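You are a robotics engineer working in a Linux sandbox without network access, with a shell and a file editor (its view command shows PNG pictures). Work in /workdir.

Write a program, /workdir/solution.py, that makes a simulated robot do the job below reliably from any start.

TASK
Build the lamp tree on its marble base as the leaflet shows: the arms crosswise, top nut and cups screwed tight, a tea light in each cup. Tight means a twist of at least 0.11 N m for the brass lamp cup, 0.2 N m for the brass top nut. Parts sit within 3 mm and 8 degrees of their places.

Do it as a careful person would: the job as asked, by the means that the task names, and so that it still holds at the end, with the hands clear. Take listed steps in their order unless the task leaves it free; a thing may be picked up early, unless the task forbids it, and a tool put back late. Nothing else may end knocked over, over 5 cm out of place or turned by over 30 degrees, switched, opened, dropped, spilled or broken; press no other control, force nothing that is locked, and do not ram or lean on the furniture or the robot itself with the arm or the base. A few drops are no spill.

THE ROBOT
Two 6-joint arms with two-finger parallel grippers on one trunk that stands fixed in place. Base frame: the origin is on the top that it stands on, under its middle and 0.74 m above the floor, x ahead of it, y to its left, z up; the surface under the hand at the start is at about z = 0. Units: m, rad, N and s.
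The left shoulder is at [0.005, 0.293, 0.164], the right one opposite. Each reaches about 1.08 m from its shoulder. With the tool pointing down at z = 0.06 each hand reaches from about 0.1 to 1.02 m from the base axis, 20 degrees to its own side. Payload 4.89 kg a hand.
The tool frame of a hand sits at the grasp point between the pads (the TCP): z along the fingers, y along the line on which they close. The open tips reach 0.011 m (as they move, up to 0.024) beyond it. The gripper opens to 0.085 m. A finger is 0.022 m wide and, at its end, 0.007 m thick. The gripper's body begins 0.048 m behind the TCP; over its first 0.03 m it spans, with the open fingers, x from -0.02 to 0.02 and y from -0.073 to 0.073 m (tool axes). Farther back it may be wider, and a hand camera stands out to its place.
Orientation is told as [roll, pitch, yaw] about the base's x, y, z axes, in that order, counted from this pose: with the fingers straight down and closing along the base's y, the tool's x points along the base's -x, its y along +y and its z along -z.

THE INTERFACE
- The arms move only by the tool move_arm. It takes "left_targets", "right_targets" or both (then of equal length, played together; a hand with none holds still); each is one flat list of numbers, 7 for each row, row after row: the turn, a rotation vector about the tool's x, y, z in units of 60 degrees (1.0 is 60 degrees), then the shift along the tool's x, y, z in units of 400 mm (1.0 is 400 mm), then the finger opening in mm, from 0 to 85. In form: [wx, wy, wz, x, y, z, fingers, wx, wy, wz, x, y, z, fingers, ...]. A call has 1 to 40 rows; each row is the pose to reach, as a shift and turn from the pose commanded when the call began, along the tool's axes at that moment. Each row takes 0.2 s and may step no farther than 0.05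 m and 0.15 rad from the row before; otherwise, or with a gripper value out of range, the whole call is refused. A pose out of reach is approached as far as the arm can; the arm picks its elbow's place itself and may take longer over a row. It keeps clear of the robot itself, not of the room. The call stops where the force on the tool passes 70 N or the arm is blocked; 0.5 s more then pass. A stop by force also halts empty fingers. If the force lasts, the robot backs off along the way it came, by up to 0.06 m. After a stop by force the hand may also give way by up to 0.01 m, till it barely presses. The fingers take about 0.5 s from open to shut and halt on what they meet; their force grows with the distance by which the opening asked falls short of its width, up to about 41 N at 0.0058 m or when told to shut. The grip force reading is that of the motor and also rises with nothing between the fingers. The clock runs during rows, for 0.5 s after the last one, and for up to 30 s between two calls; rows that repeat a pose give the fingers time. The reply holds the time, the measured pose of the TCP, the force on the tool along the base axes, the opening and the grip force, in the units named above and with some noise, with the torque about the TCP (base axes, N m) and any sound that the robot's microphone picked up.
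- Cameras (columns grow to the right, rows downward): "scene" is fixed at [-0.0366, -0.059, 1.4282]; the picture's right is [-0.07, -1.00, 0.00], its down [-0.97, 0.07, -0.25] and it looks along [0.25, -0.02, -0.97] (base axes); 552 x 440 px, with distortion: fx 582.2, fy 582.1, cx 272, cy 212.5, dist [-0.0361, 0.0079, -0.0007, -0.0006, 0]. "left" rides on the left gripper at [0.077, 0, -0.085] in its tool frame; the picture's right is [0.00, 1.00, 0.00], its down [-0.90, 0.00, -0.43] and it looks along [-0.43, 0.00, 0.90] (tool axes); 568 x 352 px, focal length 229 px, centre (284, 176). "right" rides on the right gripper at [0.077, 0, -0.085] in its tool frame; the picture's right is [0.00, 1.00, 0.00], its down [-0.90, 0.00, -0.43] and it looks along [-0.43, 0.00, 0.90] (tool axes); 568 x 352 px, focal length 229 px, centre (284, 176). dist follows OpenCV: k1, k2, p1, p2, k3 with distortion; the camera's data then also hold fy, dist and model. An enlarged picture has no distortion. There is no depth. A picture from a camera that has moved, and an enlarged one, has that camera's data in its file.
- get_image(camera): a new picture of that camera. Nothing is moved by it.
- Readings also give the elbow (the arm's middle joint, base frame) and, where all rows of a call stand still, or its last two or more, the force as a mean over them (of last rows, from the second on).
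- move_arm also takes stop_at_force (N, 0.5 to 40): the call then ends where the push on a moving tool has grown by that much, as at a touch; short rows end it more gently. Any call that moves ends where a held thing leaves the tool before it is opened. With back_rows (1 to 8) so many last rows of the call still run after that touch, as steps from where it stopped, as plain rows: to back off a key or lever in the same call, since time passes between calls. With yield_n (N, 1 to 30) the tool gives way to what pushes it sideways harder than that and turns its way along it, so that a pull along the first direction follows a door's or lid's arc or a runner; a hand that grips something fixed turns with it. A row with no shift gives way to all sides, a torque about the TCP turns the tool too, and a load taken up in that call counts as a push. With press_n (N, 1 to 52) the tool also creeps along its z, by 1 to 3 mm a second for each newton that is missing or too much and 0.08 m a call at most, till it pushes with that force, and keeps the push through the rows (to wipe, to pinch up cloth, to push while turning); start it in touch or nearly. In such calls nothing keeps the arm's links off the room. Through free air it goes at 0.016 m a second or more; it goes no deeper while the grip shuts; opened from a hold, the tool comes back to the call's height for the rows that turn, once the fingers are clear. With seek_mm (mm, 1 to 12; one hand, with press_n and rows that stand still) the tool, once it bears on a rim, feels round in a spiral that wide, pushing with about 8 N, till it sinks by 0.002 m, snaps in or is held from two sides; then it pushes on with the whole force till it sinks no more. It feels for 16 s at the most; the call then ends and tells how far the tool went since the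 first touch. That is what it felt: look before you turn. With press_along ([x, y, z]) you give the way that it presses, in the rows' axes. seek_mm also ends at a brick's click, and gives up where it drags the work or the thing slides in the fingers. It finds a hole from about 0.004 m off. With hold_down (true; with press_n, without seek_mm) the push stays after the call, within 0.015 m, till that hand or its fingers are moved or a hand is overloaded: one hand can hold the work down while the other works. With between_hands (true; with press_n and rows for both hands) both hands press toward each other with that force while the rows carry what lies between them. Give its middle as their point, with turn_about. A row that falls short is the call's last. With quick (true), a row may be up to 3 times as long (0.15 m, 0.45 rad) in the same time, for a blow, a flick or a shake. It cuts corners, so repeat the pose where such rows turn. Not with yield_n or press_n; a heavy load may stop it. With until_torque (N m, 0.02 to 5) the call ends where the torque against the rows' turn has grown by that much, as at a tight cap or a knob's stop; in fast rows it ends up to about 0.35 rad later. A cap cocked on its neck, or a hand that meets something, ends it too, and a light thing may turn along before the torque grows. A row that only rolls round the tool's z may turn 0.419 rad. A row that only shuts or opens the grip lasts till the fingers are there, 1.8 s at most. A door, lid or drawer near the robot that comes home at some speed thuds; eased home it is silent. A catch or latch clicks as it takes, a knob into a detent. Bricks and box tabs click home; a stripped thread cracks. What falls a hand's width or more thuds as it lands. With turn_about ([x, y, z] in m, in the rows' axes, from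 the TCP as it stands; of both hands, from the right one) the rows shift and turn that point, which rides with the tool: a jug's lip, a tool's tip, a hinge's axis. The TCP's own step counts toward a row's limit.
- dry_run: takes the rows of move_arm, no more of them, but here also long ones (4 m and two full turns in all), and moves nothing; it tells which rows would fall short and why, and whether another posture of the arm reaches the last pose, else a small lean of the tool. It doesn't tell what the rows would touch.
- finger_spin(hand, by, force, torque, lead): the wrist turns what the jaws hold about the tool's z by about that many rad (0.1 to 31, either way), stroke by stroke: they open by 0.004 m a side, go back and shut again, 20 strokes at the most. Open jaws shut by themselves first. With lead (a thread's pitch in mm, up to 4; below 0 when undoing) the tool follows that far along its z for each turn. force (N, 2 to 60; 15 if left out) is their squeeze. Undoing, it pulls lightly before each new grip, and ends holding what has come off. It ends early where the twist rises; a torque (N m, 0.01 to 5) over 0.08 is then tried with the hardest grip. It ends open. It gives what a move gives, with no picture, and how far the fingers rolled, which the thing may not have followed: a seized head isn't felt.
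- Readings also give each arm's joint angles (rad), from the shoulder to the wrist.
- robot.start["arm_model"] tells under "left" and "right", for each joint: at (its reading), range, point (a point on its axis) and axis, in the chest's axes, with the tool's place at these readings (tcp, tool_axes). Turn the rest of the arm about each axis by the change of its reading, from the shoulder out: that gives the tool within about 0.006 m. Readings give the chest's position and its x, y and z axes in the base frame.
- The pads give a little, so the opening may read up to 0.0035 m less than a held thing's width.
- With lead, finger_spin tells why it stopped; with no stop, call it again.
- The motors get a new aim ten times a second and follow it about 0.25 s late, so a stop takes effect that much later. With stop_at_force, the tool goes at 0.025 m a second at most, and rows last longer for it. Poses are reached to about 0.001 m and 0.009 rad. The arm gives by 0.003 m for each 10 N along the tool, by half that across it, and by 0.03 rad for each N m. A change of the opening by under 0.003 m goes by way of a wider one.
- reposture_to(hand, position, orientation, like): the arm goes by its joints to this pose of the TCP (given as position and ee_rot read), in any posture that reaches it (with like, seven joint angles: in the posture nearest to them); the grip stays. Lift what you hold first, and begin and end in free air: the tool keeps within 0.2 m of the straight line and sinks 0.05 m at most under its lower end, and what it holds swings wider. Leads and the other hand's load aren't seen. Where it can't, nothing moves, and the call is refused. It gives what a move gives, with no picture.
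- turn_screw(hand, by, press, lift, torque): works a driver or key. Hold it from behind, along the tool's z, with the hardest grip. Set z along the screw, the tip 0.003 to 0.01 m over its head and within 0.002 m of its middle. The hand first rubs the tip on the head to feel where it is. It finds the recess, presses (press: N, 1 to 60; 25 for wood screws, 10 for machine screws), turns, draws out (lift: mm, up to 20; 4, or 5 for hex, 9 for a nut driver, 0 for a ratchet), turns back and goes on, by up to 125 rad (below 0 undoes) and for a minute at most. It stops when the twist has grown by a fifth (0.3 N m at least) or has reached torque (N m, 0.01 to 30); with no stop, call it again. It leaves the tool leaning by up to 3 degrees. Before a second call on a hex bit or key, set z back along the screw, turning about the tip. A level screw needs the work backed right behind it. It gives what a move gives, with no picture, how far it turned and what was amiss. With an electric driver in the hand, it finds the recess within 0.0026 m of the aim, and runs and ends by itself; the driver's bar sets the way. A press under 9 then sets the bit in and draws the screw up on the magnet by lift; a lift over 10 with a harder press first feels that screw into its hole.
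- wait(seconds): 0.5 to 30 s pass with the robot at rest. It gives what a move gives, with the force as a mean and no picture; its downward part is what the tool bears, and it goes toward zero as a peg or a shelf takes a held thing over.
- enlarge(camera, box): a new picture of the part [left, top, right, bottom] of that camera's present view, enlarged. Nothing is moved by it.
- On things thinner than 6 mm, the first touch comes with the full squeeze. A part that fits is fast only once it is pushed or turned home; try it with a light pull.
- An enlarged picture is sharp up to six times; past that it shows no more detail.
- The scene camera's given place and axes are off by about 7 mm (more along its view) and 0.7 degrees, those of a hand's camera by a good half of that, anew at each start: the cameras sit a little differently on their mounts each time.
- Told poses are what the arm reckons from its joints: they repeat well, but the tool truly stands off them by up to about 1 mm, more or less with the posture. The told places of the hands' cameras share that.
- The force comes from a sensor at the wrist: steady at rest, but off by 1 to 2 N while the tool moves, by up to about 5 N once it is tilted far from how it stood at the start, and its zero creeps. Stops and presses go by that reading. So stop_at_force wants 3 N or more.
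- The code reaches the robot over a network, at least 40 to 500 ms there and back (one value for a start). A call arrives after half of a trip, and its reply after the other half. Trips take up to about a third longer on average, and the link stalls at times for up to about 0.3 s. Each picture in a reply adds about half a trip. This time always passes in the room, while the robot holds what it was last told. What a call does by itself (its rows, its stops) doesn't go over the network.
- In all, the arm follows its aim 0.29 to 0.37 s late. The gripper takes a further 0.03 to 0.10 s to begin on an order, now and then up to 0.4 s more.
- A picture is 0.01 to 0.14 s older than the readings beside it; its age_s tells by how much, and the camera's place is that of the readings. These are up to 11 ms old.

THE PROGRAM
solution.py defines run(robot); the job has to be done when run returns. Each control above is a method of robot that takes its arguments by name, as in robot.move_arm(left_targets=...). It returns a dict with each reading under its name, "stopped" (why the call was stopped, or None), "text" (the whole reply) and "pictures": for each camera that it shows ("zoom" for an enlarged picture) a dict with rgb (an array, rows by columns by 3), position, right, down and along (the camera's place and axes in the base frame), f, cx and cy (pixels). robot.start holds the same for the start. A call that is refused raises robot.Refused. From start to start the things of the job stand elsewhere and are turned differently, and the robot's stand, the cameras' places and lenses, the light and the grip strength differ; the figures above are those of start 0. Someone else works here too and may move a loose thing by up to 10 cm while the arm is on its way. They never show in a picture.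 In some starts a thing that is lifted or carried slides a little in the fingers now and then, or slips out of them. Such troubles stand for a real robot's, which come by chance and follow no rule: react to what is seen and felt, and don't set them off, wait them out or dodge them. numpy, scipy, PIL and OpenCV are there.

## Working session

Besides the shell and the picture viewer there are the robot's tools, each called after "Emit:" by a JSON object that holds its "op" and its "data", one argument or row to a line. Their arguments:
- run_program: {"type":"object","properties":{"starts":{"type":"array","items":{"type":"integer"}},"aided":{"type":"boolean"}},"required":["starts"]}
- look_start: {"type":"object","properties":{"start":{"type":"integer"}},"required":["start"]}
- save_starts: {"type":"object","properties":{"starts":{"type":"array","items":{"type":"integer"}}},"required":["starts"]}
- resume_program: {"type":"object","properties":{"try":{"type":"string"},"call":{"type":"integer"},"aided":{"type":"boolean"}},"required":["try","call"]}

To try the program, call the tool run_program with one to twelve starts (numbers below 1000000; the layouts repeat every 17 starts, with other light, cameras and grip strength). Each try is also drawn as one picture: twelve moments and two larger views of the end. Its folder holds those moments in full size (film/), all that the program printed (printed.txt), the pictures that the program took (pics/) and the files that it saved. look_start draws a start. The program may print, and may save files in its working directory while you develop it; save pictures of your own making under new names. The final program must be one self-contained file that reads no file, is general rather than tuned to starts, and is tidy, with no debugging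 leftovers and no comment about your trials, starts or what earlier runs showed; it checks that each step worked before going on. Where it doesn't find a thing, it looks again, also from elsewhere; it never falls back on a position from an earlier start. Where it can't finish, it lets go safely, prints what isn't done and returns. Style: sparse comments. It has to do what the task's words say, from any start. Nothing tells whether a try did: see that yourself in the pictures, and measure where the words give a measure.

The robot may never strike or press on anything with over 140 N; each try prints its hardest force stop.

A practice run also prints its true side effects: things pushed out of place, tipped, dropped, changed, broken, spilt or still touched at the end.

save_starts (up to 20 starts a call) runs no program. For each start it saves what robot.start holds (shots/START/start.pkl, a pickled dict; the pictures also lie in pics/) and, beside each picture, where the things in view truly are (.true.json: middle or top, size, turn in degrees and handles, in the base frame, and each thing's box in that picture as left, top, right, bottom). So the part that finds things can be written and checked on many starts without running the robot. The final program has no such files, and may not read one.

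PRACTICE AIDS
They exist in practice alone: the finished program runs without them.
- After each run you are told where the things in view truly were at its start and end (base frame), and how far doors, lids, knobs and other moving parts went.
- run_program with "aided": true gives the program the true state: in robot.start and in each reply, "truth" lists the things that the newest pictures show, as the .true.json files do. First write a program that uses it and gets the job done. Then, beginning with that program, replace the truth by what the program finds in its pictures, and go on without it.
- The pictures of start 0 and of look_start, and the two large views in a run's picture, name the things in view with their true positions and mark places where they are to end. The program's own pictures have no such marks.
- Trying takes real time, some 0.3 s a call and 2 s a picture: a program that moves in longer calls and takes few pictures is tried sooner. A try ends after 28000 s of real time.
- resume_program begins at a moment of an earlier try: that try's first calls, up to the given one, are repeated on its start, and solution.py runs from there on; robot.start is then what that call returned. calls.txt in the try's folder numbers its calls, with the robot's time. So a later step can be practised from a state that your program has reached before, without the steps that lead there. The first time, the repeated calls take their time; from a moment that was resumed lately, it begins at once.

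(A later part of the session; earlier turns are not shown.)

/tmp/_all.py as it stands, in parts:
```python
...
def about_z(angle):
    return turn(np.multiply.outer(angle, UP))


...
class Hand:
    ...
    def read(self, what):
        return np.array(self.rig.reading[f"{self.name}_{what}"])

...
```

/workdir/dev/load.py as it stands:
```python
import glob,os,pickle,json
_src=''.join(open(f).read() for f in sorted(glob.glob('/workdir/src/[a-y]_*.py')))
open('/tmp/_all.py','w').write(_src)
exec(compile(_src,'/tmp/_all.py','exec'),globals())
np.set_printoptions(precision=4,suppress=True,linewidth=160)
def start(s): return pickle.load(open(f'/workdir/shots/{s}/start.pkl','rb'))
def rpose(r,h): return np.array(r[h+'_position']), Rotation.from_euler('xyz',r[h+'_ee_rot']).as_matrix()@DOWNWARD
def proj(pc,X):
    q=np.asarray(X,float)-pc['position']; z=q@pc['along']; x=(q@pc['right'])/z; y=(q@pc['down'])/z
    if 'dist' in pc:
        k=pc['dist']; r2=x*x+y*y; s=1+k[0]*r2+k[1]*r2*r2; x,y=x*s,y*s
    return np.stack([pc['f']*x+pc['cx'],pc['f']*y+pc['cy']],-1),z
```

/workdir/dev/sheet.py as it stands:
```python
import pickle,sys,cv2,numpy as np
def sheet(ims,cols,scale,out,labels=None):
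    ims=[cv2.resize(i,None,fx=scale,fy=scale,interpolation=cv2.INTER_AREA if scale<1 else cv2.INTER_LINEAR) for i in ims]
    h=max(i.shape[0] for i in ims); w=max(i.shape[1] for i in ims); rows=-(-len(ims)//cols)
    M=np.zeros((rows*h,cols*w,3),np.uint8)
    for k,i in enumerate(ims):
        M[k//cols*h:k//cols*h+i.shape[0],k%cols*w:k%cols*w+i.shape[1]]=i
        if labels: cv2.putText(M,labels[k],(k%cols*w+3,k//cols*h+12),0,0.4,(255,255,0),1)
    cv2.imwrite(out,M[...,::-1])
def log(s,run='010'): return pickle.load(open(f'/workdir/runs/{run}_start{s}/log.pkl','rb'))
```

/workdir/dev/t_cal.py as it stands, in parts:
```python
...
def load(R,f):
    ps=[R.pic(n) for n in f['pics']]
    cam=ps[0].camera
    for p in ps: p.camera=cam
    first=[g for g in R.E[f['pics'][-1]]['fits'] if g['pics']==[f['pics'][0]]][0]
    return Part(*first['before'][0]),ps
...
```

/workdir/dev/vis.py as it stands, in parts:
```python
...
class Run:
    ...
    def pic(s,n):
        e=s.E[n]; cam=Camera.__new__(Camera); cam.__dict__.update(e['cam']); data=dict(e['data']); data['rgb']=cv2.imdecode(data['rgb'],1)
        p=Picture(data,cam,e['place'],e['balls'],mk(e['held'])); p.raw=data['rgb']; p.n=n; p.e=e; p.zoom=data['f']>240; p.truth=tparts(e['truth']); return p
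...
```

View /workdir/runs/045_start521/film.png

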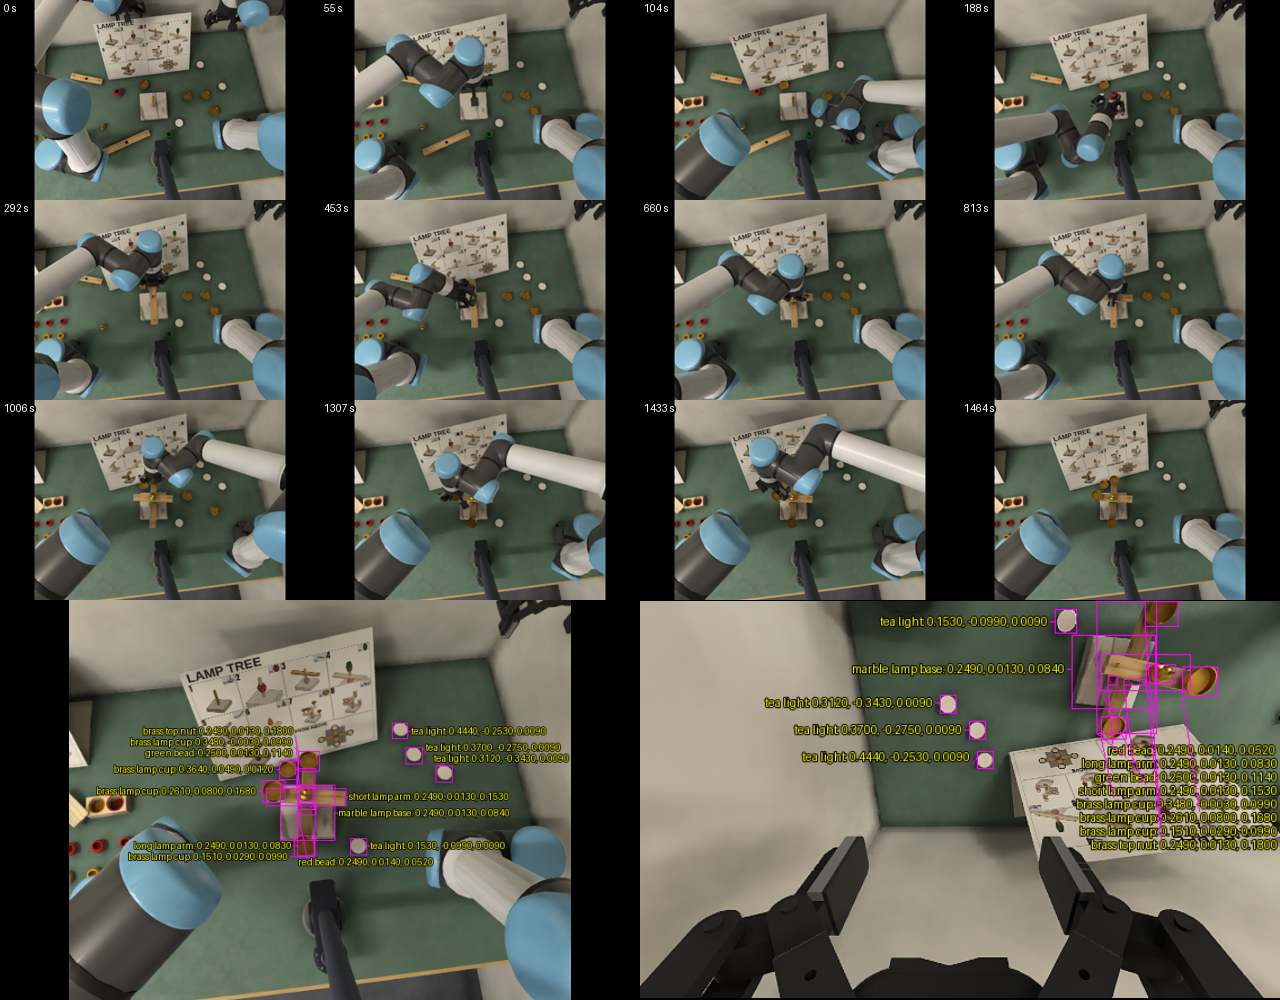

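```bash
cd /workdir && sed -n '100,110p;140,145p' runs/045_start521/trace.txt | cut -c1-220; echo; grep -n "0\.36[0-9]* *0\.04" -A4 runs/045_start504/trace.txt | cut -c1-200 | head -40; cat src/j_hold.py; cat src/d_plan.py
```

```text
[ 224.9 c160 p37]   -> seated red bead@[0.2493 0.0129 0.0274]
[ 224.9 c160 p37]   -> install red bead@[0.2493 0.0129 0.032 ]
[ 224.9 c160 p37] best_quarter
[ 224.9 c160 p37]   -> best_quarter 1
[ 224.9 c160 p37] install long arm@[0.2485 0.0125 0.072 ]
[ 224.9 c160 p37] bring_nearer ['cup@[0.3649 0.0491 0.    ]'] ['left', 'right']
[ 224.9 c160 p37]   -> bring_nearer False
[ 224.9 c160 p37] search  None
[ 224.9 c160 p37] search  [ 0.2485  0.0125 -0.    ]
[ 224.9 c160 p37] pick left long arm@[ 0.0922  0.157  -0.    ] hold0.15
[ 250.8 c171 p39]     match long arm pic 39 0.89 at [0.0908 0.1567 0.    ] no truth
[ 312.8 c208 p44] install green bead@[0.2487 0.0124 0.087 ]
[ 312.8 c208 p44] bring_nearer ['cup@[0.3649 0.0491 0.    ]'] ['left', 'right']
[ 312.8 c208 p44]   -> bring_nearer False
[ 312.8 c208 p44] search  None
[ 312.8 c208 p44] search  [ 0.2487  0.0124 -0.    ]
[ 312.8 c208 p44] pick left green bead@[ 0.1022 -0.0409 -0.    ] hold-0.69

29:[  74.4 c52 p20]     match cup pic 20 0.92 at [0.364  0.0484 0.    ] no truth
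30-[  74.4 c53 p21]     match tea light pic 21 0.77 at [ 0.1523 -0.1001  0.    ] no truth
31-[  74.4 c54 p22]     match tea light pic 22 0.08 at [ 0.2267  0.5139 -0.    ] no truth
32-[  74.4 c55 p23]     match tea light pic 23 0.20 at [ 0.226   0.4495 -0.    ] no truth
33-[  74.4 c56 p24]     match tea light pic 24 0.76 at [ 0.3117 -0.3444  0.    ] no truth
--
361:[1133.3 c673 p87] bring_nearer ['cup@[ 0.1916 -0.2773  0.    ]', 'cup@[0.364  0.0484 0.    ]'] ['left', 'right']
362-[1133.3 c673 p87] free_spot right hold-0.3 ['left', 'right']
363-[1133.3 c673 p87]   -> free_spot [array([0.32, 0.15, 0.  ]), np.float64(1.833)]
364-[1133.3 c673 p87] pick right cup@[ 0.1916 -0.2773  0.    ] hold-0.3
365-[1153.9 c684 p89]     match cup pic 89 0.79 at [ 0.1915 -0.2765 -0.    ] no truth
--
434:[1394.7 c835 p99] bring_nearer ['cup@[0.364  0.0484 0.    ]'] ['left']
435-[1394.7 c835 p99] free_spot left hold-0.3 ['left']
436-[1394.7 c835 p99]   -> free_spot [array([0.42 , 0.475, 0.   ]), np.float64(-0.0)]
437:[1394.7 c835 p99] pick left cup@[0.364  0.0484 0.    ] hold-0.3
438:[1416.5 c847 p101]     match cup pic 101 0.92 at [0.364  0.0487 0.    ] no truth
439:[1422.4 c849 p101]   forget cup [0.364  0.0487 0.    ] no truth
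440-[1425.8 c851 p101]   -> pick True
441-[1425.8 c851 p101] set_down left ['left']
442-[1425.8 c851 p101] free_spot left hold-0.3 ['left']
443-[1425.8 c851 p101]   -> free_spot [array([0.345, 0.15 , 0.   ]), np.float64(1.047)]
--
458:[1451.2 c866 p103] search  [0.364  0.0487 0.    ]
459-[1451.2 c866 p103] search  [0.2482 0.0129 0.    ]
460-[1451.2 c866 p103] pick left cup@[0.345 0.15  0.   ] hold0.0
461-[1459.4 c873 p105]     match cup pic 105 0.90 at [0.3452 0.1502 0.    ] no truth
462-[1465.2 c875 p105]   forget cup [0.3452 0.1502 0.    ] no truth


# ---------------------------------------------------------------- holds and seats

ALL_YAWS = np.arange(-np.pi, np.pi, np.pi / 24)


class Hold:
    """How the fingers take a part: they touch it at a height along it, at some depth behind their tips.

    The hand's tilt and the part's lean are those at picking up; both are less by turning at setting down.
    """

    def __init__(self, kind, height, depth, tilt=0.0, along=0.0, aside=0.0, lean=0.0, turning=0.0):
        self.kind, self.tilt, self.lean = kind, tilt, lean
        self.touch = np.array([along, 0, height])
        self.foot = tool_frame(0.0, tilt) @ [aside, 0, fingertip(WIDTH[kind]) - depth] - tipped(0.0, lean) @ self.touch
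        self.level = -Part(kind, np.zeros(3), tipped(0.0, lean)).lowest
        self.turned = Hold(kind, height, depth, tilt - turning, along, aside, lean - turning) if turning else self

    def poses(self, place, yaws):
        """The hand's poses for the part with its foot at that place."""
        return np.c_[place - about_z(yaws) @ self.foot, yaws, np.full(len(yaws), self.tilt)]

    def pose(self, place, yaw):
        return self.poses(place, [yaw])[0]

    def tool(self, place, yaw):
        return self.pose(place, yaw)[:3], tool_frame(yaw, self.tilt)

    def yaws(self, part):
        """The hand's yaws that fit the way the part lies."""
        if self.kind in BAR_REACH:
            return heading(part.frame) + np.array([0, np.pi])
        if abs(np.sin(self.lean)) < 0.2:
            return ALL_YAWS
        return np.arctan2(part.frame[1:2, 2], part.frame[0, 2]) + np.pi * (self.lean > 0)


# The beads and the long arm are held so that the post passes beside the hand.
FITTING_HOLD = {hold.kind: hold for hold in (
    Hold("red bead", 0.02, 0.0085, tilt=-0.95), Hold("green bead", 0.0275, 0.0135, tilt=-0.69),
    Hold("long arm", 0.009, 0.005, tilt=0.15, along=-0.044), Hold("short arm", 0.008, 0.0057),
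    Hold("top nut", 0.008, 0.005), Hold("cup", 0.017, 0.009), Hold("tea light", 0.0145, 0.004))}
# Where each round part is widest: the middle of that band and half its height.
BAND = {"red bead": (0.02, 0.003), "green bead": (0.0275, 0.003), "top nut": (0.007, 0.006), "cup": (0.017, 0.005),
        "tea light": (0.009, 0.008)}
FINGER_HALF, GREATEST_TURN = 0.011, 1.8


def toppled_hold(kind, tilt, lean, turning):
    """The hold that gets most of a toppled part's band between the pads and keeps the fingertips off the table."""
    height, half = BAND[kind]
    aside, depth = np.array(list(product(np.arange(-0.008, 0.0081, 0.001), np.arange(-0.002, 0.0121, 0.001)))).T
    band = np.outer(np.linspace(-half, half, 9), tool_frame(0.0, tilt - lean)[2])
    merit = np.clip(np.minimum(FINGER_HALF - abs(aside + band[:, :1]), depth - band[:, 2:]), 0, 0.005).mean(0)
    for less, clearance in ((0, 0.002), (turning, 0.0)):
        touch = Part.resting(kind, np.zeros(3), tipped(0.0, lean - less)).at([0, 0, height])[2]
        x, _, z = tool_frame(0.0, tilt - less)[2]
        merit -= 2 * np.maximum(clearance - (touch - aside * x - FINGER_HALF * abs(x) + depth * z), 0)
    best = np.argmax(merit)
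    return Hold(kind, height, depth[best], tilt, 0.0, aside[best], lean, turning)


def righting_holds(kind, lean):
    """Holds that bring a toppled part upright, or as near to that as the hand can turn."""
    turning = min(abs(lean), GREATEST_TURN)
    for high, sign in product((0.47, 0.4), (np.sign(lean), -np.sign(lean))):
        high = min(high * turning, 0.78)
        yield toppled_hold(kind, high if sign > 0 else high - turning, sign * abs(lean), sign * turning)


def shifting_holds(part):
    """Holds that serve to stand a part up or to bring it to a better place, the best first."""
    kind, tilts = part.kind, (0, -0.3, 0.3, -0.6, 0.6, -0.9, 0.9)
    if not part.upright:
        yield from righting_holds(kind, part.lean)
        yield from (toppled_hold(kind, tilt, sign * part.lean, 0.0) for tilt, sign in product(tilts, (1, -1)))
        return
    height = {"red bead": 0.02, "green bead": 0.0275, "cup": 0.017, "tea light": 0.012}.get(kind, 0.011)
    for tilt, along in product(tilts, (0, -0.045, 0.045) if kind in BAR_REACH else (0,)):
        depth = min(0.012, (height - 0.003 - 0.007 * abs(np.sin(tilt))) / np.cos(tilt))
        yield Hold(kind, height, depth, tilt, along, 0.004 * np.sign(tilt))


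Thread = namedtuple("Thread", "pitch length needed ample step")
THREAD = {"top nut": Thread(0.00125, 0.0075, 0.2, 0.33, 0.07), "cup": Thread(0.001, 0.0035, 0.11, 0.24, 0.0175)}
POST_LEVELS = {"red bead": 0.032, "long arm": 0.072, "green bead": 0.087, "short arm": 0.142, "top nut": 0.157}


class Seat:
    """Where a part belongs: on which guide (the post, a stud or a cup), and how deep below that guide's top."""

    def __init__(self, kind, guide, height, depth, along=0.0, yaws=None):
        self.kind, self.guide, self.height, self.depth, self.along, self.turns = kind, guide, height, depth, along, yaws
        self.standing_out = THREAD[kind].length if kind in THREAD else 0.0
        self.clear = max(depth, HEIGHT[kind]) + 0.03
        self.part, self.tried = None, False

    @property
    def place(self):
        return np.r_[self.guide.at([self.along, 0, 0])[:2], self.height]

    @property
    def entry(self):
        return self.place + self.depth * UP

    @property
    def yaws(self):
        return ALL_YAWS if self.turns is None else heading(self.guide.frame) + np.array(self.turns)

    def ring(self, radius):
        """Points round the guide's top."""
        rim = about_z(np.arange(8) * np.pi / 4) @ [radius, 0, 0]
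        return np.vstack([self.entry + rim + 0.001 * UP, self.entry + rim - 0.007 * UP])

    def stand_in(self):
        return Part(self.kind, self.place, about_z(self.yaws[0]))


def on_post(kind, base, quarter):
    """quarter tells along which of the slab's edges the long arm runs."""
    turns = np.pi / 2 * (quarter + (kind == "short arm")) + np.array([0, np.pi]) if kind in BAR_REACH else None
    return Seat(kind, base, POST_LEVELS[kind], TIP_TOP - POST_LEVELS[kind], yaws=turns)


def on_stud(arm, side):
    return Seat("cup", arm, arm.place[2] + BAR_TOP, HEIGHT[arm.kind] - BAR_TOP, side * (BAR_REACH[arm.kind] - STUD_INSET))


def in_cup(cup):
    return Seat("tea light", cup, cup.place[2] + CUP_FLOOR, HEIGHT["cup"] - CUP_FLOOR)


def planned_seats(base, quarter):
    """All seats in the leaflet's order, with stand-ins for their guides."""
    posts = [on_post(kind, base, quarter) for kind in POST_LEVELS]
    studs = [on_stud(seat.stand_in(), side) for seat in posts if seat.kind in BAR_REACH for side in (-1, 1)]
    return posts + studs + [in_cup(seat.stand_in()) for seat in studs]


# ---------------------------------------------------------------- clearance and routes
# A pose is (x, y, z, yaw, tilt).

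def gap_to_prisms(points, prisms):
    x, y, yaw, half_x, half_y, radius, low, high, slope = prisms.T.astype(np.float32)
    dx, dy, z = points[..., 0:1] - x, points[..., 1:2] - y, points[..., 2:3]
    u, v = dx * np.cos(yaw) + dy * np.sin(yaw), dy * np.cos(yaw) - dx * np.sin(yaw)
    flat = np.hypot(np.maximum(abs(u) - half_x, 0), np.maximum(abs(v) - half_y, 0)) - radius
    gap = np.hypot(np.maximum(flat, 0), np.maximum(np.maximum(low - z, z - high), 0))
    over_wedge = np.where(slope > 0, (z - slope * (u + half_x)) / np.hypot(1, slope), 0)
    return np.maximum(gap, over_wedge).min(-1)


def gap_to_balls(points, centres, radii):
    centres = centres.astype(np.float32)
    squares = (points ** 2).sum(-1)[..., None] + (centres ** 2).sum(-1)[..., None, :]
    squares -= 2 * points @ np.swapaxes(centres, -1, -2)
    return (np.sqrt(np.maximum(squares, 0)) - radii.astype(np.float32)).min(-1)


def between(a, b, step=0.015, angle=0.06):
    """Evenly spaced poses after a, up to and including b."""
    a, b = np.asarray(a, float), np.asarray(b, float)
    count = np.ceil(max(np.linalg.norm(b[:3] - a[:3]) / step, np.linalg.norm(b[3:] - a[3:]) / angle, 1))
    return a + np.outer(np.arange(1, count + 1) / count, b - a)


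class Space:
    """What one arm, with given balls at its tool, has to keep clear of."""

    LINK_MARGIN, HAND_TO_SHOULDER = 0.01, 0.018

    def __init__(self, arm, tool_balls, prisms, balls, bounds):
        self.arm, self.tool_balls, self.balls, self.bounds = arm, tool_balls, balls, bounds
        self.prisms = np.array(prisms or [prism((9, 9))])
        # The shoulder's housing sweeps low over the table, so a tree near it bars all that lies beyond.
        pans, housing = np.arange(1.5, -3, -0.05), 6
        centres, radii = arm.link_balls(np.outer(pans, [1, 0, 0, 0, 0, 0]))
        barred = gap_to_prisms(centres[:, housing], self.prisms) < radii[housing] + self.LINK_MARGIN + 0.004
        self.least_pan = pans[barred].max(initial=-4)

    def slack(self, poses):
        """The least clearance of each pose; -1 where it is out of reach."""
        poses = np.atleast_2d(poses)
        if len(poses) > 300:
            return np.concatenate([self.slack(poses[i:i + 300]) for i in range(0, len(poses), 300)])
        return self.slack_at(poses[:, :3], tool_frame(poses[:, 3], poses[:, 4]))

    def slack_at(self, places, frames):
        q = self.arm.solve(places, frames)
        reached = q[:, 0] > self.least_pan
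        result = np.full(len(places), -1.0)
        if not reached.any():
            return result
        links, link_radii = self.arm.link_balls(q[reached])
        tool = places[reached, None] + self.tool_balls[:, :3] @ np.swapaxes(frames[reached], 1, 2)
        foot, trunk, wrist = 4, 17, 29
        points = np.concatenate([links[:, foot:], tool], 1).astype(np.float32)
        radii = np.concatenate([link_radii[foot:] + self.LINK_MARGIN, self.tool_balls[:, 3]])
        gap = np.minimum(gap_to_prisms(points, self.prisms), gap_to_balls(points, self.balls[:, :3], self.balls[:, 3]))
        right, left, back = self.bounds
        gap = np.minimum.reduce([gap, points[..., 1] - right, left - points[..., 1], back - points[..., 0]])
        gap = np.minimum(gap, points[..., 2] + np.where(radii < 0.013, 0.015, 0))
        outer = slice(wrist - foot, None)
        gap[:, outer] = np.minimum(gap[:, outer], gap_to_balls(points[:, outer], links[:, :trunk], link_radii[:trunk]))
        hand = slice(len(link_radii) - foot, None)
        guarded = link_radii[:wrist] + self.HAND_TO_SHOULDER * (np.arange(wrist) < trunk)
        gap[:, hand] = np.minimum(gap[:, hand], gap_to_balls(points[:, hand], links[:, :wrist], guarded))
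        result[reached] = (gap - radii).min(1)
        return result

    def route(self, start, goal, wanted):
        """Corner poses of a way from start to goal that keeps the wanted clearance except near its ends; or None."""
        start, goal = np.array(start, float), np.array(goal, float)
        first, last = self.slack([start, goal])
        first = 0 if first == -1 else first
        if last < min(0, first) - 0.002:
            return None
        joints = [self.arm.solve(pose[:3], tool_frame(*pose[3:]), margin=-1) for pose in (start, goal)]
        unwinding = np.nan_to_num((joints[1] - joints[0]) @ [1, 0, 0, 0, 0, -1]) * self.arm.flip[1]
        goal[3] = start[3] + unwinding + wrap(goal[3] - start[3] - unwinding)

        def free_share(a, b):
            poses = between(a, b)
            need = np.minimum.reduce([np.full(len(poses), wanted)] + [
                slack - 0.002 + 0.12 * np.linalg.norm(poses[:, :3] - end[:3], axis=1)
                for slack, end in ((first, start), (last, goal))])
            return np.logical_and.accumulate(self.slack(poses) >= need).mean()

        def lifted(pose, z):
            return np.r_[pose[:2], max(pose[2], z), pose[3:]]

        for z in (0, 0.1, 0.15, 0.2, 0.25, 0.3, 0.36):
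            corners = [start, lifted(start, z), lifted(goal, z), goal]
            if all(free_share(a, b) == 1 for a, b in zip(corners, corners[1:])):
                return shorten(corners, free_share)
        corners = search_route(start, goal, free_share)
        return shorten(corners, free_share) if corners else None


def shorten(corners, free_share):
    kept, i = [], 0
    while i < len(corners) - 1:
        i = next(j for j in range(len(corners) - 1, i, -1) if j == i + 1 or free_share(corners[i], corners[j]) == 1)
        kept.append(corners[i])
    return kept


def search_route(start, goal, free_share):
    """Grows a random tree from either end until the two meet."""
    random = np.random.default_rng(0)
    scale = np.array([1, 1, 1, 0.08, 0.25])
    low = np.minimum(start, goal) - [0.15, 0.15, 0, 0.7, 0.3]
    high = np.maximum(start, goal) + [0.25, 0.15, 0.15, 0.7, 0.3]
    trees = [[[start]], [[goal]]]

    def grow(tree, aim):
        branch = tree[np.argmin(np.linalg.norm((np.array([branch[-1] for branch in tree]) - aim) * scale, axis=1))]
        share = free_share(branch[-1], aim)
        if share > 0:
            tree.append(branch + [branch[-1] + (aim - branch[-1]) * (share if share == 1 else 0.8 * share)])
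        return share

    for attempt in range(800):
        grown, other = trees[attempt % 2], trees[1 - attempt % 2]
        if grow(grown, random.uniform(low, high)) > 0 and grow(other, grown[-1][-1]) == 1:
            return trees[0][-1] + trees[1][-1][-2::-1]
    return None
```

```bash
cd /workdir && cat dev/mock.py | head -80; cat dev/dmix.py; cat src/b_body.py
```

```text
exec(open('/workdir/dev/vis.py').read())
import sys,traceback,io,contextlib
SRC={**{i:f'017_start{i}' for i in range(8)},**{i:f'020_start{i}' for i in (8,9,10,11,13,14,15,16)},12:'013_start12'}
def world(n):
    f=f'/tmp/world{n}.pkl'
    if not os.path.exists(f):
        r=Run(SRC[n]); e=max([e for e in r.E.values() if len(e['tree'])==1],key=lambda e:(len(e['loose']),-e['n']))
        tree,loose=e['tree'],list(e['loose'])
        if len(loose)<13:
            T=[t for k in r.E.values() for t in tparts(k['truth']) if t.place[2]<0.003 and t.kind!='base']
            for t in T:
                if all(np.linalg.norm(t.place-l[1])>0.02 for l in loose) and [l[0] for l in loose].count(t.kind)<COUNT[t.kind]: loose.append((t.kind,t.place,t.frame))
        pickle.dump((tree,loose,r.table),open(f,'wb'))
    return pickle.load(open(f,'rb'))
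class Fake:
    class Refused(Exception): pass
    def __init__(s,n): s.start=start(n); s.r={k:v for k,v in s.start.items() if k!='pictures'}; s.r['stopped']=None; s.calls=0; s.worst=(1,''); s.m=None; s.tag=''; s.asked={}
    def put(s,h,p,R):
        q=s.m.rig.hands[h].arm.solve(p,R)
        if np.isnan(q[0]): s.note(-1,'unreachable'); return False
        s.r[h+'_position']=p.tolist(); s.r[h+'_ee_rot']=Rotation.from_matrix(R@DOWNWARD.T).as_euler('xyz').tolist(); s.r[h+'_joint angles']=np.insert(q,2,0).tolist(); return True
    def note(s,v,w=''):
        if v<s.worst[0]: s.worst=(round(float(v),4),w+' '+'>'.join(f.name for f in traceback.extract_stack() if f.filename.endswith('_all.py'))[-60:]+' '+s.tag)
    def move_arm(s,**k):
        h='left' if 'left_targets' in k else 'right'; rows=np.reshape(k[h+'_targets'],(-1,7)); hand=s.m.rig.hands[h]; p,R=rpose(s.r,h); s.r=dict(s.r); s.calls+=1
        assert len(rows)<=40
        d=np.diff(np.vstack([np.zeros(7),rows]),axis=0); assert np.linalg.norm(d[:,3:6],axis=1).max()*.4<0.05
        s.r['clock']+=0.2*len(rows)+0.8; poses=[]
        for r in rows:
            P,Q=p+R@r[3:6]*.4,R@turn(r[:3]*np.pi/3)
            if not s.put(h,P,Q): break
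            poses.append(np.r_[P,yaw_and_tilt(Q)])
        w=rows[-1,6]/1000; near=[x for x in s.m.scene.loose+s.m.scene.tree[1:] if np.linalg.norm((x.place-P)[:2])<(0.06 if x.kind in BAR_REACH else 0.03)]
        near.sort(key=lambda x:np.linalg.norm(x.at([0,0,HEIGHT[x.kind]/2])-P)); was=s.asked.get(h,1); s.asked[h]=w
        if w<0.001: w=WIDTH[s.grab] if was>=0.001 else s.r[h+'_grip_width']
        s.r[h+'_grip_width']=w
        if poses:
            parts=s.m.scene.tree+[x for x in s.m.scene.loose if all(np.linalg.norm((x.place-q[:3])[:2])>(0.06 if x.kind in BAR_REACH else 0.03) for q in (P,p))]
            s.note(s.m.space(hand,hand_balls(w),parts,hand.other.balls()).slack(np.array(poses)).min())
        return s.r
    def wait(s,seconds): s.calls+=1; s.r['clock']+=seconds+.5; return s.r
class Dummy: held=[]
Hand.picture=lambda s,points=None:Dummy()
def fit(*a,**k): return 0.9
def _look(s,hand,for_loose=True): s.tree_lost=False; return Dummy()
Scene.look=_look; Scene.refine=lambda s,h,p:True
Handler.lower=lambda s,hand,height,*a,**k:hand.shift((height-hand.load.part(hand.tool).place[2])*UP)
exec(open('/workdir/dev/mock2.py').read())
def make(n,shift=None):
    f=Fake(n); m=Builder(f); f.m=m; tree,loose,tb=world(n); sc=m.scene
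    sc.tree,sc.loose,sc.tree_lost=mk(tree),mk(loose),False
    sc.table.felt,sc.table.covered,sc.table.prisms,sc.table.bounds=tb
    if shift is not None:
        rg=np.random.default_rng(shift)
        for p in [sc.tree[0]]+[sc.loose[i] for i in rg.permutation(len(sc.loose))[:3]]:
            o=np.array(sc.table.prisms+[q for x in sc.tree+sc.loose if x is not p for q in x.prisms()]+[prism((0,0),radius=.1,high=1),prism((0,.293),radius=.08,high=1),prism((0,-.293),radius=.08,high=1)])
            for _ in range(200):
                a=rg.uniform(0,6.28); c=Part(p.kind,p.place+rg.uniform(.04,.1)*np.array([np.cos(a),np.sin(a),0]),p.frame@about_z(rg.uniform(-.3,.3)))
                pts=c.surroundings(0).reshape(-1,3)*[1,1,0]+0.005*UP
                if gap_to_prisms(pts,o).min()>0.025 and pts[:,0].min()>0.06: p.place,p.frame=c.place,c.frame; break
    m.choose_rests()
    for h in m.hands: f.put(h.name,m.rests[h][:3],tool_frame(*m.rests[h][3:]))
    m.rig.reading=f.r; m.survey=lambda:None
    return m,f
def one(n,shift=None,verbose=False):
    m,f=make(n,shift); t=time.process_time(); relays=[]
    bn=m.bring_nearer
    m.swings=[]
    def b(parts,*a): r=bn(parts,*a); relays.append(parts[0].kind[:5]+('' if r else '!')); return r
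    m.bring_nearer=b; ins=m.install
    def i(seat): f.tag=seat.kind; return ins(seat)
    m.install=i
    if not verbose:
        m.persist=lambda step,tries=0:step(0)
    try:
        with contextlib.redirect_stdout(io.StringIO()): m.build(); m.withdraw()
        res='ok'
    except Exception as e: res=f'FAIL {f.tag}: {e}'; one.tb=traceback.format_exc()
    print(n,shift,np.round(m.scene.tree[0].place[:2],2),res,f'cpu{time.process_time()-t:.0f} calls{f.calls} t{f.r["clock"]:.0f}',f.worst[0] if 'tea light' in f.worst[1] and f.worst[0]>0 else f.worst,*relays,*m.swings,list(map(len,[m.dead_ends])),flush=True); return m,f
if __name__=='__main__':
import sys
args=sys.argv[1:]; sys.argv=['x','none']
exec(open('/workdir/dev/remix.py').read())
if args[0][0]=='L': make=_make; args[0]=args[0][1:]
out=sys.stdout
_p=Handler.pick
def p(s,hand,part,hold):
    ap=[s.pick_approach(hand,part,hold,[r]).room for r in (CRUISE,HOVER)]
    r=_p(s,hand,part,hold); print('pick',hand.name,part.kind,part.place[:2].round(3),hold.tilt,np.round(ap,4),r,file=out); return r
Handler.pick=p
_w=Mover._way
def w(s,hand,a,b):
    try: return _w(s,hand,a,b)
    except NoWay:
        sp=s.present_space(hand,hand.other.balls()); print('  noway',hand.name,a,b,sp.slack([a,b]),'other',hand.other.pose,file=out); raise
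Mover._way=w
m,f=one(int(args[0]))
print(getattr(one,'tb','')[-1500:])


# ---------------------------------------------------------------- the robot's body

SHOULDER_OUT, FOREARM_OUT, WRIST_OUT = 0.138, 0.007, 0.134
UPPER_ARM, FOREARM, WRIST_LINK, TOOL_LENGTH = 0.425, 0.392, 0.1, 0.242
MAST = np.array([[0, 0, 0.02, 0.055], [0, 0, 0.06, 0.05], [0.025, 0, 0.1, 0.045], [-0.04, 0, 0.1, 0.045],
                 [-0.09, 0, 0.1, 0.045]] + [[-0.28 * h, 0, 0.11 + h, 0.03] for h in np.arange(0.03, 1.0, 0.035)])


def fingertip(opening):
    """How far the fingertips reach beyond the TCP."""
    return np.sqrt(0.057 ** 2 - (opening / 2 - 0.0055) ** 2) - 0.0323


def hand_balls(opening):
    """Balls (x, y, z, radius) in the tool frame that cover the gripper and its camera."""
    tip, half = fingertip(opening), opening / 2
    balls = [[0, 0, -0.135, 0.043], [0, 0, -0.1, 0.043], [-0.032, 0, -0.088, 0.022],
             [0.052, 0, -0.103, 0.012], [0.083, 0, -0.098, 0.024], [0, 0, -0.068, 0.023]]
    for s in (-1, 1):
        balls += [[0, s * 0.028, -0.07, 0.024], [0, s * 0.054, -0.066, 0.022],
                  [0, s * (half / 2 + 0.037), tip / 2 - 0.056, 0.018],
                  [0, s * (half + 0.004), tip - 0.05, 0.015], [0, s * (half + 0.02), tip - 0.052, 0.015]]
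        balls += [[x, s * (half + 0.004 + 0.1 * back), tip - back, 0.006 + 0.05 * back]
                  for x in (-0.006, 0.006) for back in (0.006, 0.018, 0.03)]
    return np.array(balls)


class Arm:
    """Kinematics of one arm, elbow up and wrist outward; the left arm mirrors the right."""

    def __init__(self, name, start):
        model = start["arm_model"][name]
        self.name = name
        self.flip = MIRROR if name == "left" else np.ones(3)
        self.shoulder = (np.array(model["point"][0]) + [0, 0, start["chest position"][2]]) * self.flip
        self.limits = np.delete(np.array(model["range"]), 2, axis=0)

    def solve(self, place, frame, margin=0.06):
        """Joint angles for tool poses; NaN where a pose is out of reach or near a limit."""
        frame = frame * self.flip[:, None] * self.flip
        x, z = frame[..., 0], frame[..., 2]
        wrist = place * self.flip - TOOL_LENGTH * z - self.shoulder
        with np.errstate(invalid="ignore"):
            reach = np.sqrt(wrist[..., 0] ** 2 + wrist[..., 1] ** 2 - WRIST_OUT ** 2)
            pan = np.arctan2(wrist[..., 1], wrist[..., 0]) - np.arctan2(WRIST_OUT, reach)
            ahead, inward = self._plane(pan)
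            bend = np.arccos(np.sum(z * inward, -1))
            pitch = np.arctan2(-np.sum(z * ahead, -1), -z[..., 2])
            link = np.cos(pitch)[..., None] * ahead - np.sin(pitch)[..., None] * UP
            a, b = reach - WRIST_LINK * np.cos(pitch), wrist[..., 2] + WRIST_LINK * np.sin(pitch)
            elbow = np.arccos((a * a + b * b - UPPER_ARM ** 2 - FOREARM ** 2) / (2 * UPPER_ARM * FOREARM))
            lift = np.arctan2(a, b) - np.arctan2(FOREARM * np.sin(elbow), UPPER_ARM + FOREARM * np.cos(elbow))
            roll = np.arctan2(-np.sum(x * np.cross(z, link), -1), -np.sum(x * link, -1))
            q = np.stack([pan, lift, elbow, lift + elbow - pitch, bend, roll], -1)
            good = ((q > self.limits[:, 0] + margin) & (q < self.limits[:, 1] - margin)).all(-1)
            good &= (reach > 0.08) & (elbow > 0.25) & (np.sin(bend) > 0.35)
        return np.where(good[..., None], q, np.nan)

    @staticmethod
    def _plane(pan):
        c, s, zero = np.cos(pan), np.sin(pan), np.zeros_like(pan)
        return np.stack([c, s, zero], -1), np.stack([-s, c, zero], -1)

    def link_balls(self, q):
        """Centres (poses, balls, 3) and radii of balls that cover the links, from the foot to the wrist."""
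        ahead, inward = self._plane(q[:, 0])

        def slanted(angle):
            return np.sin(angle)[:, None] * ahead + np.cos(angle)[:, None] * UP

        upper, fore = slanted(q[:, 1]), slanted(q[:, 1] + q[:, 2])
        pitch = q[:, 1] + q[:, 2] - q[:, 3]
        link = slanted(pitch + np.pi / 2)
        tool = np.cos(q[:, 4:5]) * inward - np.sin(q[:, 4:5]) * slanted(pitch)
        shoulder = self.shoulder + 0 * ahead
        elbow = shoulder + UPPER_ARM * upper
        knuckle = elbow + FOREARM * fore
        wrist = knuckle + WRIST_OUT * inward
        balls = [(shoulder + h * UP, r) for h, r in ((-0.15, 0.078), (-0.1, 0.066), (-0.05, 0.064), (0.01, 0.068))]
        balls += [(shoulder + d * inward, r) for d, r in ((0.06, 0.063), (0.11, 0.064), (0.15, 0.07))]
        balls += [(shoulder + SHOULDER_OUT * inward + d * upper, 0.056) for d in np.linspace(0.07, 0.355, 7)]
        balls += [(elbow + d * inward, r) for d, r in ((0.15, 0.07), (0.09, 0.064), (0.03, 0.063))]
        balls += [(elbow + FOREARM_OUT * inward + d * fore, r)
                  for d, r in zip(np.linspace(0.04, 0.35, 9), [0.054, 0.048] + [0.043] * 7)]
        balls += [(knuckle + d * inward, r) for d, r in ((-0.015, 0.05), (0.04, 0.043), (0.085, 0.043))]
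        balls += [(wrist + d * link, r) for d, r in ((-0.017, 0.048), (0.025, 0.043), (0.06, 0.043))]
        balls += [(wrist + WRIST_LINK * link + d * tool, r) for d, r in ((-0.017, 0.048), (0.03, 0.043), (0.07, 0.043))]
        return np.stack([c for c, _ in balls], 1) * self.flip, np.array([r for _, r in balls])

    def balls(self, place, frame, opening, q=None):
        """Balls (x, y, z, radius) in the base frame that cover the whole arm."""
        centres, radii = self.link_balls((self.solve(place, frame) if q is None else q)[None])
        tool = hand_balls(opening)
        return np.vstack([np.c_[centres[0], radii], np.c_[place + tool[:, :3] @ frame.T, tool[:, 3]]])
```

```bash
cd /workdir && cat > dev/maps.py <<'E'
exec(open('dev/vis.py').read())
import sys
def tablemap(name):
    R=Run(name); felt,cov,prisms,bounds=R.table; k=3
    im=np.zeros(felt.shape+(3,),np.uint8); im[(2*felt>cov)]=(40,120,60); im[(2*felt<=cov)&(cov>0)]=(150,150,150); im[(2*felt<=cov)&(felt>0)]=(120,140,60)
    im=cv2.resize(im,None,fx=k,fy=k,interpolation=cv2.INTER_NEAREST)
    def px(p): return int((p[1]+1.1)/0.005*k+1),int(p[0]/0.005*k+1)
    for x,y,yaw,hx,hy,r,lo,hi,sl in prisms:
        c=[np.array([x,y])+about_z(yaw)[:2,:2]@[a*hx,b*hy] for a,b in((-1,-1),(1,-1),(1,1),(-1,1))]
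        cv2.polylines(im,[np.array([px(p) for p in c])],True,(255,60,60) if sl else (255,200,0),1)
    e=max([e for e in R.E.values() if len(e['tree'])==1],key=lambda e:(len(e['loose']),-e['n']))
    for p in e['loose']+e['tree']+list(R.E.values())[-1]['loose']: cv2.circle(im,px(p[1]),12,(0,200,255),1)
    print(name,np.round(bounds,3),[np.round([p[0]-p[3],p[1]-p[4],p[1]+p[4]],3).tolist() for p in prisms if p[8]])
    return np.ascontiguousarray(im[::-1,::-1][80:,150:-150])
if __name__=='__main__':
    sheet([tablemap(n) for n in sys.argv[1:]],2,0.75,'/tmp/maps.png',sys.argv[1:])
E
python dev/maps.py 045_start521 045_start504 045_start80 045_start624
```

```text
045_start521 [-0.54   1.05   0.645] [[0.6, -0.218, -0.213], [0.515, -0.213, -0.208], [0.49, -0.208, -0.193], [0.415, -0.193, -0.113], [0.4, -0.113, -0.023], [0.385, -0.023, 0.012], [0.38, 0.012, 0.017], [0.35, 0.017, 0.067], [0.365, 0.067, 0.082], [0.37, 0.082, 0.157], [0.36, 0.157, 0.227], [0.39, 0.227, 0.232], [0.41, 0.232, 0.237], [0.435, 0.562, 1.002], [0.45, 1.002, 1.027], [0.465, 1.027, 1.032]]
045_start504 [-0.54   0.905  0.645] [[0.53, -0.218, -0.203], [0.49, -0.203, -0.193], [0.415, -0.193, 0.232], [0.43, 0.232, 0.242], [0.45, 0.242, 0.252], [0.47, 0.252, 0.262], [0.495, 0.262, 0.272], [0.575, 0.272, 0.282], [0.46, 0.562, 0.567], [0.435, 0.567, 0.887]]
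045_start80 [-0.84   0.915  0.75 ] [[0.69, -0.578, -0.568], [0.68, -0.568, -0.563], [0.655, -0.563, -0.553], [0.645, -0.553, -0.548], [0.625, -0.548, -0.543], [0.605, -0.543, -0.538], [0.58, -0.538, -0.528], [0.555, -0.528, -0.518], [0.54, -0.518, -0.088], [0.565, -0.088, -0.083], [0.6, -0.083, -0.078], [0.615, -0.078, -0.073], [0.655, -0.073, -0.068], [0.54, 0.262, 0.692], [0.555, 0.692, 0.702], [0.57, 0.702, 0.712], [0.585, 0.712, 0.727], [0.6, 0.727, 0.742], [0.615, 0.742, 0.767], [0.63, 0.767, 0.787], [0.645, 0.787, 0.812], [0.66, 0.812, 0.827], [0.675, 0.827, 0.842], [0.69, 0.842, 0.857], [0.705, 0.857, 0.862]]
045_start624 [-0.84   0.91   0.745] [[0.695, -0.573, -0.568], [0.655, -0.568, -0.558], [0.635, -0.558, -0.548], [0.605, -0.548, -0.538], [0.59, -0.538, -0.533], [0.57, -0.533, -0.523], [0.545, -0.523, -0.513], [0.54, -0.513, -0.088], [0.595, -0.088, -0.083], [0.625, -0.083, -0.078], [0.68, -0.078, -0.073], [0.535, 0.267, 0.687], [0.55, 0.687, 0.702], [0.57, 0.702, 0.717], [0.585, 0.717, 0.732], [0.605, 0.732, 0.747], [0.62, 0.747, 0.772], [0.635, 0.772, 0.797], [0.65, 0.797, 0.817], [0.665, 0.817, 0.832], [0.68, 0.832, 0.842], [0.695, 0.842, 0.852]]
```

View /tmp/maps.png

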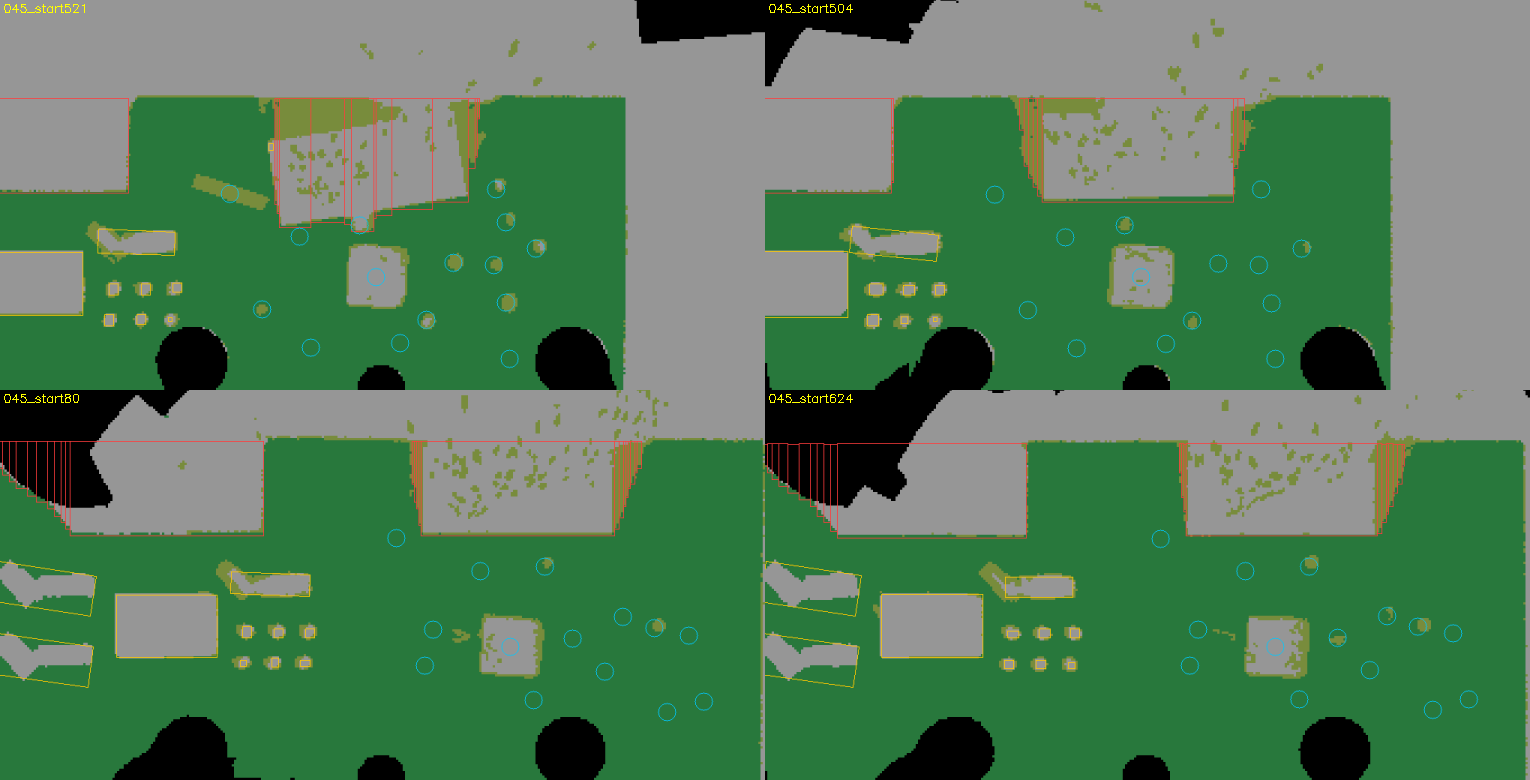

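```bash
cd /workdir && head -14 runs/045_start521/trace.txt | cut -c1-200; head -16 runs/045_start521/calls.txt; python - <<'E'
exec(open('dev/vis.py').read())
rows=[]
for s in sorted(map(int,os.listdir('shots'))):
    st=start(s); T=json.load(open(f'shots/{s}/pics/000_scene.true.json'))
    if s==521: print(st['left_position'],st['left_ee_rot'],st['right_position'],[t for t in (T if isinstance(T,list) else T['things']) if 'leaflet' in t['name']])
    rows.append([s,*st['left_position'],*st['right_position'],*st['left_ee_rot'],*st['right_ee_rot']])
A=np.array(rows); print(np.percentile(A[:,1:],[0,5,50,95,100],axis=0))
R=Run('045_start521'); ims=[start(521)['pictures']['left']['rgb']]+[R.pic(n).raw for n in list(R.E)[:2]]+[start(521)['pictures']['scene']['rgb']]
sheet(ims,2,1,'/tmp/low.png')
E
```

```text
[   7.6 c7 p2]   fit basex1 pics[2] sup 0.69 at [0.2482 0.0078 0.    ] moved [-1.7 -8.1  0. ] no truth 0.2s
[  14.4 c12 p3] calibrate right
[  14.4 c12 p3] search  [0.2482 0.0078 0.    ]
[  35.1 c23 p6]   fit basex1 pics[4] sup 0.87 at [ 0.2463  0.0148 -0.0065] moved [-1.8  7.  -6.5] no truth 0.2s
[  35.1 c23 p6]   fit basex1 pics[4] sup 0.95 at [ 0.2462  0.0152 -0.0073] moved [-0.1  0.4 -0.7] no truth 0.1s
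[  35.1 c23 p6]   fit basex1 pics[5] sup 0.65 at [ 0.2494  0.0089 -0.008 ] moved [ 1.3  1.2 -8. ] no truth 0.2s
[  35.1 c23 p6]   fit basex1 pics[5] sup 0.91 at [ 0.2487  0.0084 -0.0079] moved [-0.7 -0.6  0.1] no truth 0.1s
[  35.1 c23 p6]   fit basex1 pics[6] sup 0.75 at [ 0.2529  0.013  -0.0062] moved [ 4.7  5.2 -6.2] no truth 0.2s
[  35.1 c23 p6]   fit basex1 pics[6] sup 0.89 at [ 0.2534  0.013  -0.0071] moved [ 0.6 -0.  -1. ] no truth 0.1s
[  35.1 c23 p6]   fit basex1 pics[4, 5, 6] sup 0.87 at [0.2493 0.0125 0.    ] moved [-0.3  0.1  0. ] no truth 0.1s
[  35.1 c23 p6] calibrate left
[  35.1 c23 p6] search  [0.2493 0.0125 0.    ]
[  62.0 c37 p9]   fit basex1 pics[7] sup 0.90 at [0.25   0.0146 0.0063] moved [0.7 2.1 6.3] no truth 0.2s
[  62.0 c37 p9]   fit basex1 pics[7] sup 0.94 at [0.25   0.0148 0.0059] moved [ 0.1  0.2 -0.4] no truth 0.1s
1 2.3 s move_arm
2 3.2 s move_arm
3 5.7 s move_arm
4 6.6 s move_arm
5 7.6 s wait
6 7.7 s get_image
7 8.5 s enlarge
8 10.9 s move_arm
9 11.8 s move_arm
10 13.4 s move_arm
11 14.4 s wait
12 14.5 s get_image
13 20.0 s move_arm
14 20.8 s move_arm
15 23.4 s move_arm
16 24.5 s wait
[0.591, 0.0769, 0.2507] [0.0, 0.0, 0.0] [0.4811, -0.2889, 0.2882] [{'name': 'lamp tree leaflet', 'centre': [0.519, 0.019, 0.133], 'size': [0.42, 0.193, 0.265], 'yaw': -88.0, 'tilt': 0, 'foot_top_z': [0.0, 0.265], 'box': [128, 27, 345, 176]}]
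[[ 0.3878 -0.0998  0.2499  0.1472 -0.7717  0.2503 -0.004  -0.002  -0.002  -0.005  -0.004  -0.005 ]
 [ 0.4708 -0.0319  0.2571  0.3006 -0.6639  0.2565 -0.002  -0.002   0.     -0.002  -0.002  -0.002 ]
 [ 0.5554  0.0879  0.3028  0.4593 -0.3435  0.3034  0.      0.      0.      0.      0.      0.    ]
 [ 0.6378  0.269   0.3535  0.5997 -0.2186  0.3558  0.0007  0.002   0.002   0.002   0.002   0.002 ]
 [ 0.6895  0.3433  0.3597  0.652  -0.1603  0.3603  0.002   0.002   0.005   0.004   0.003   0.004 ]]
```

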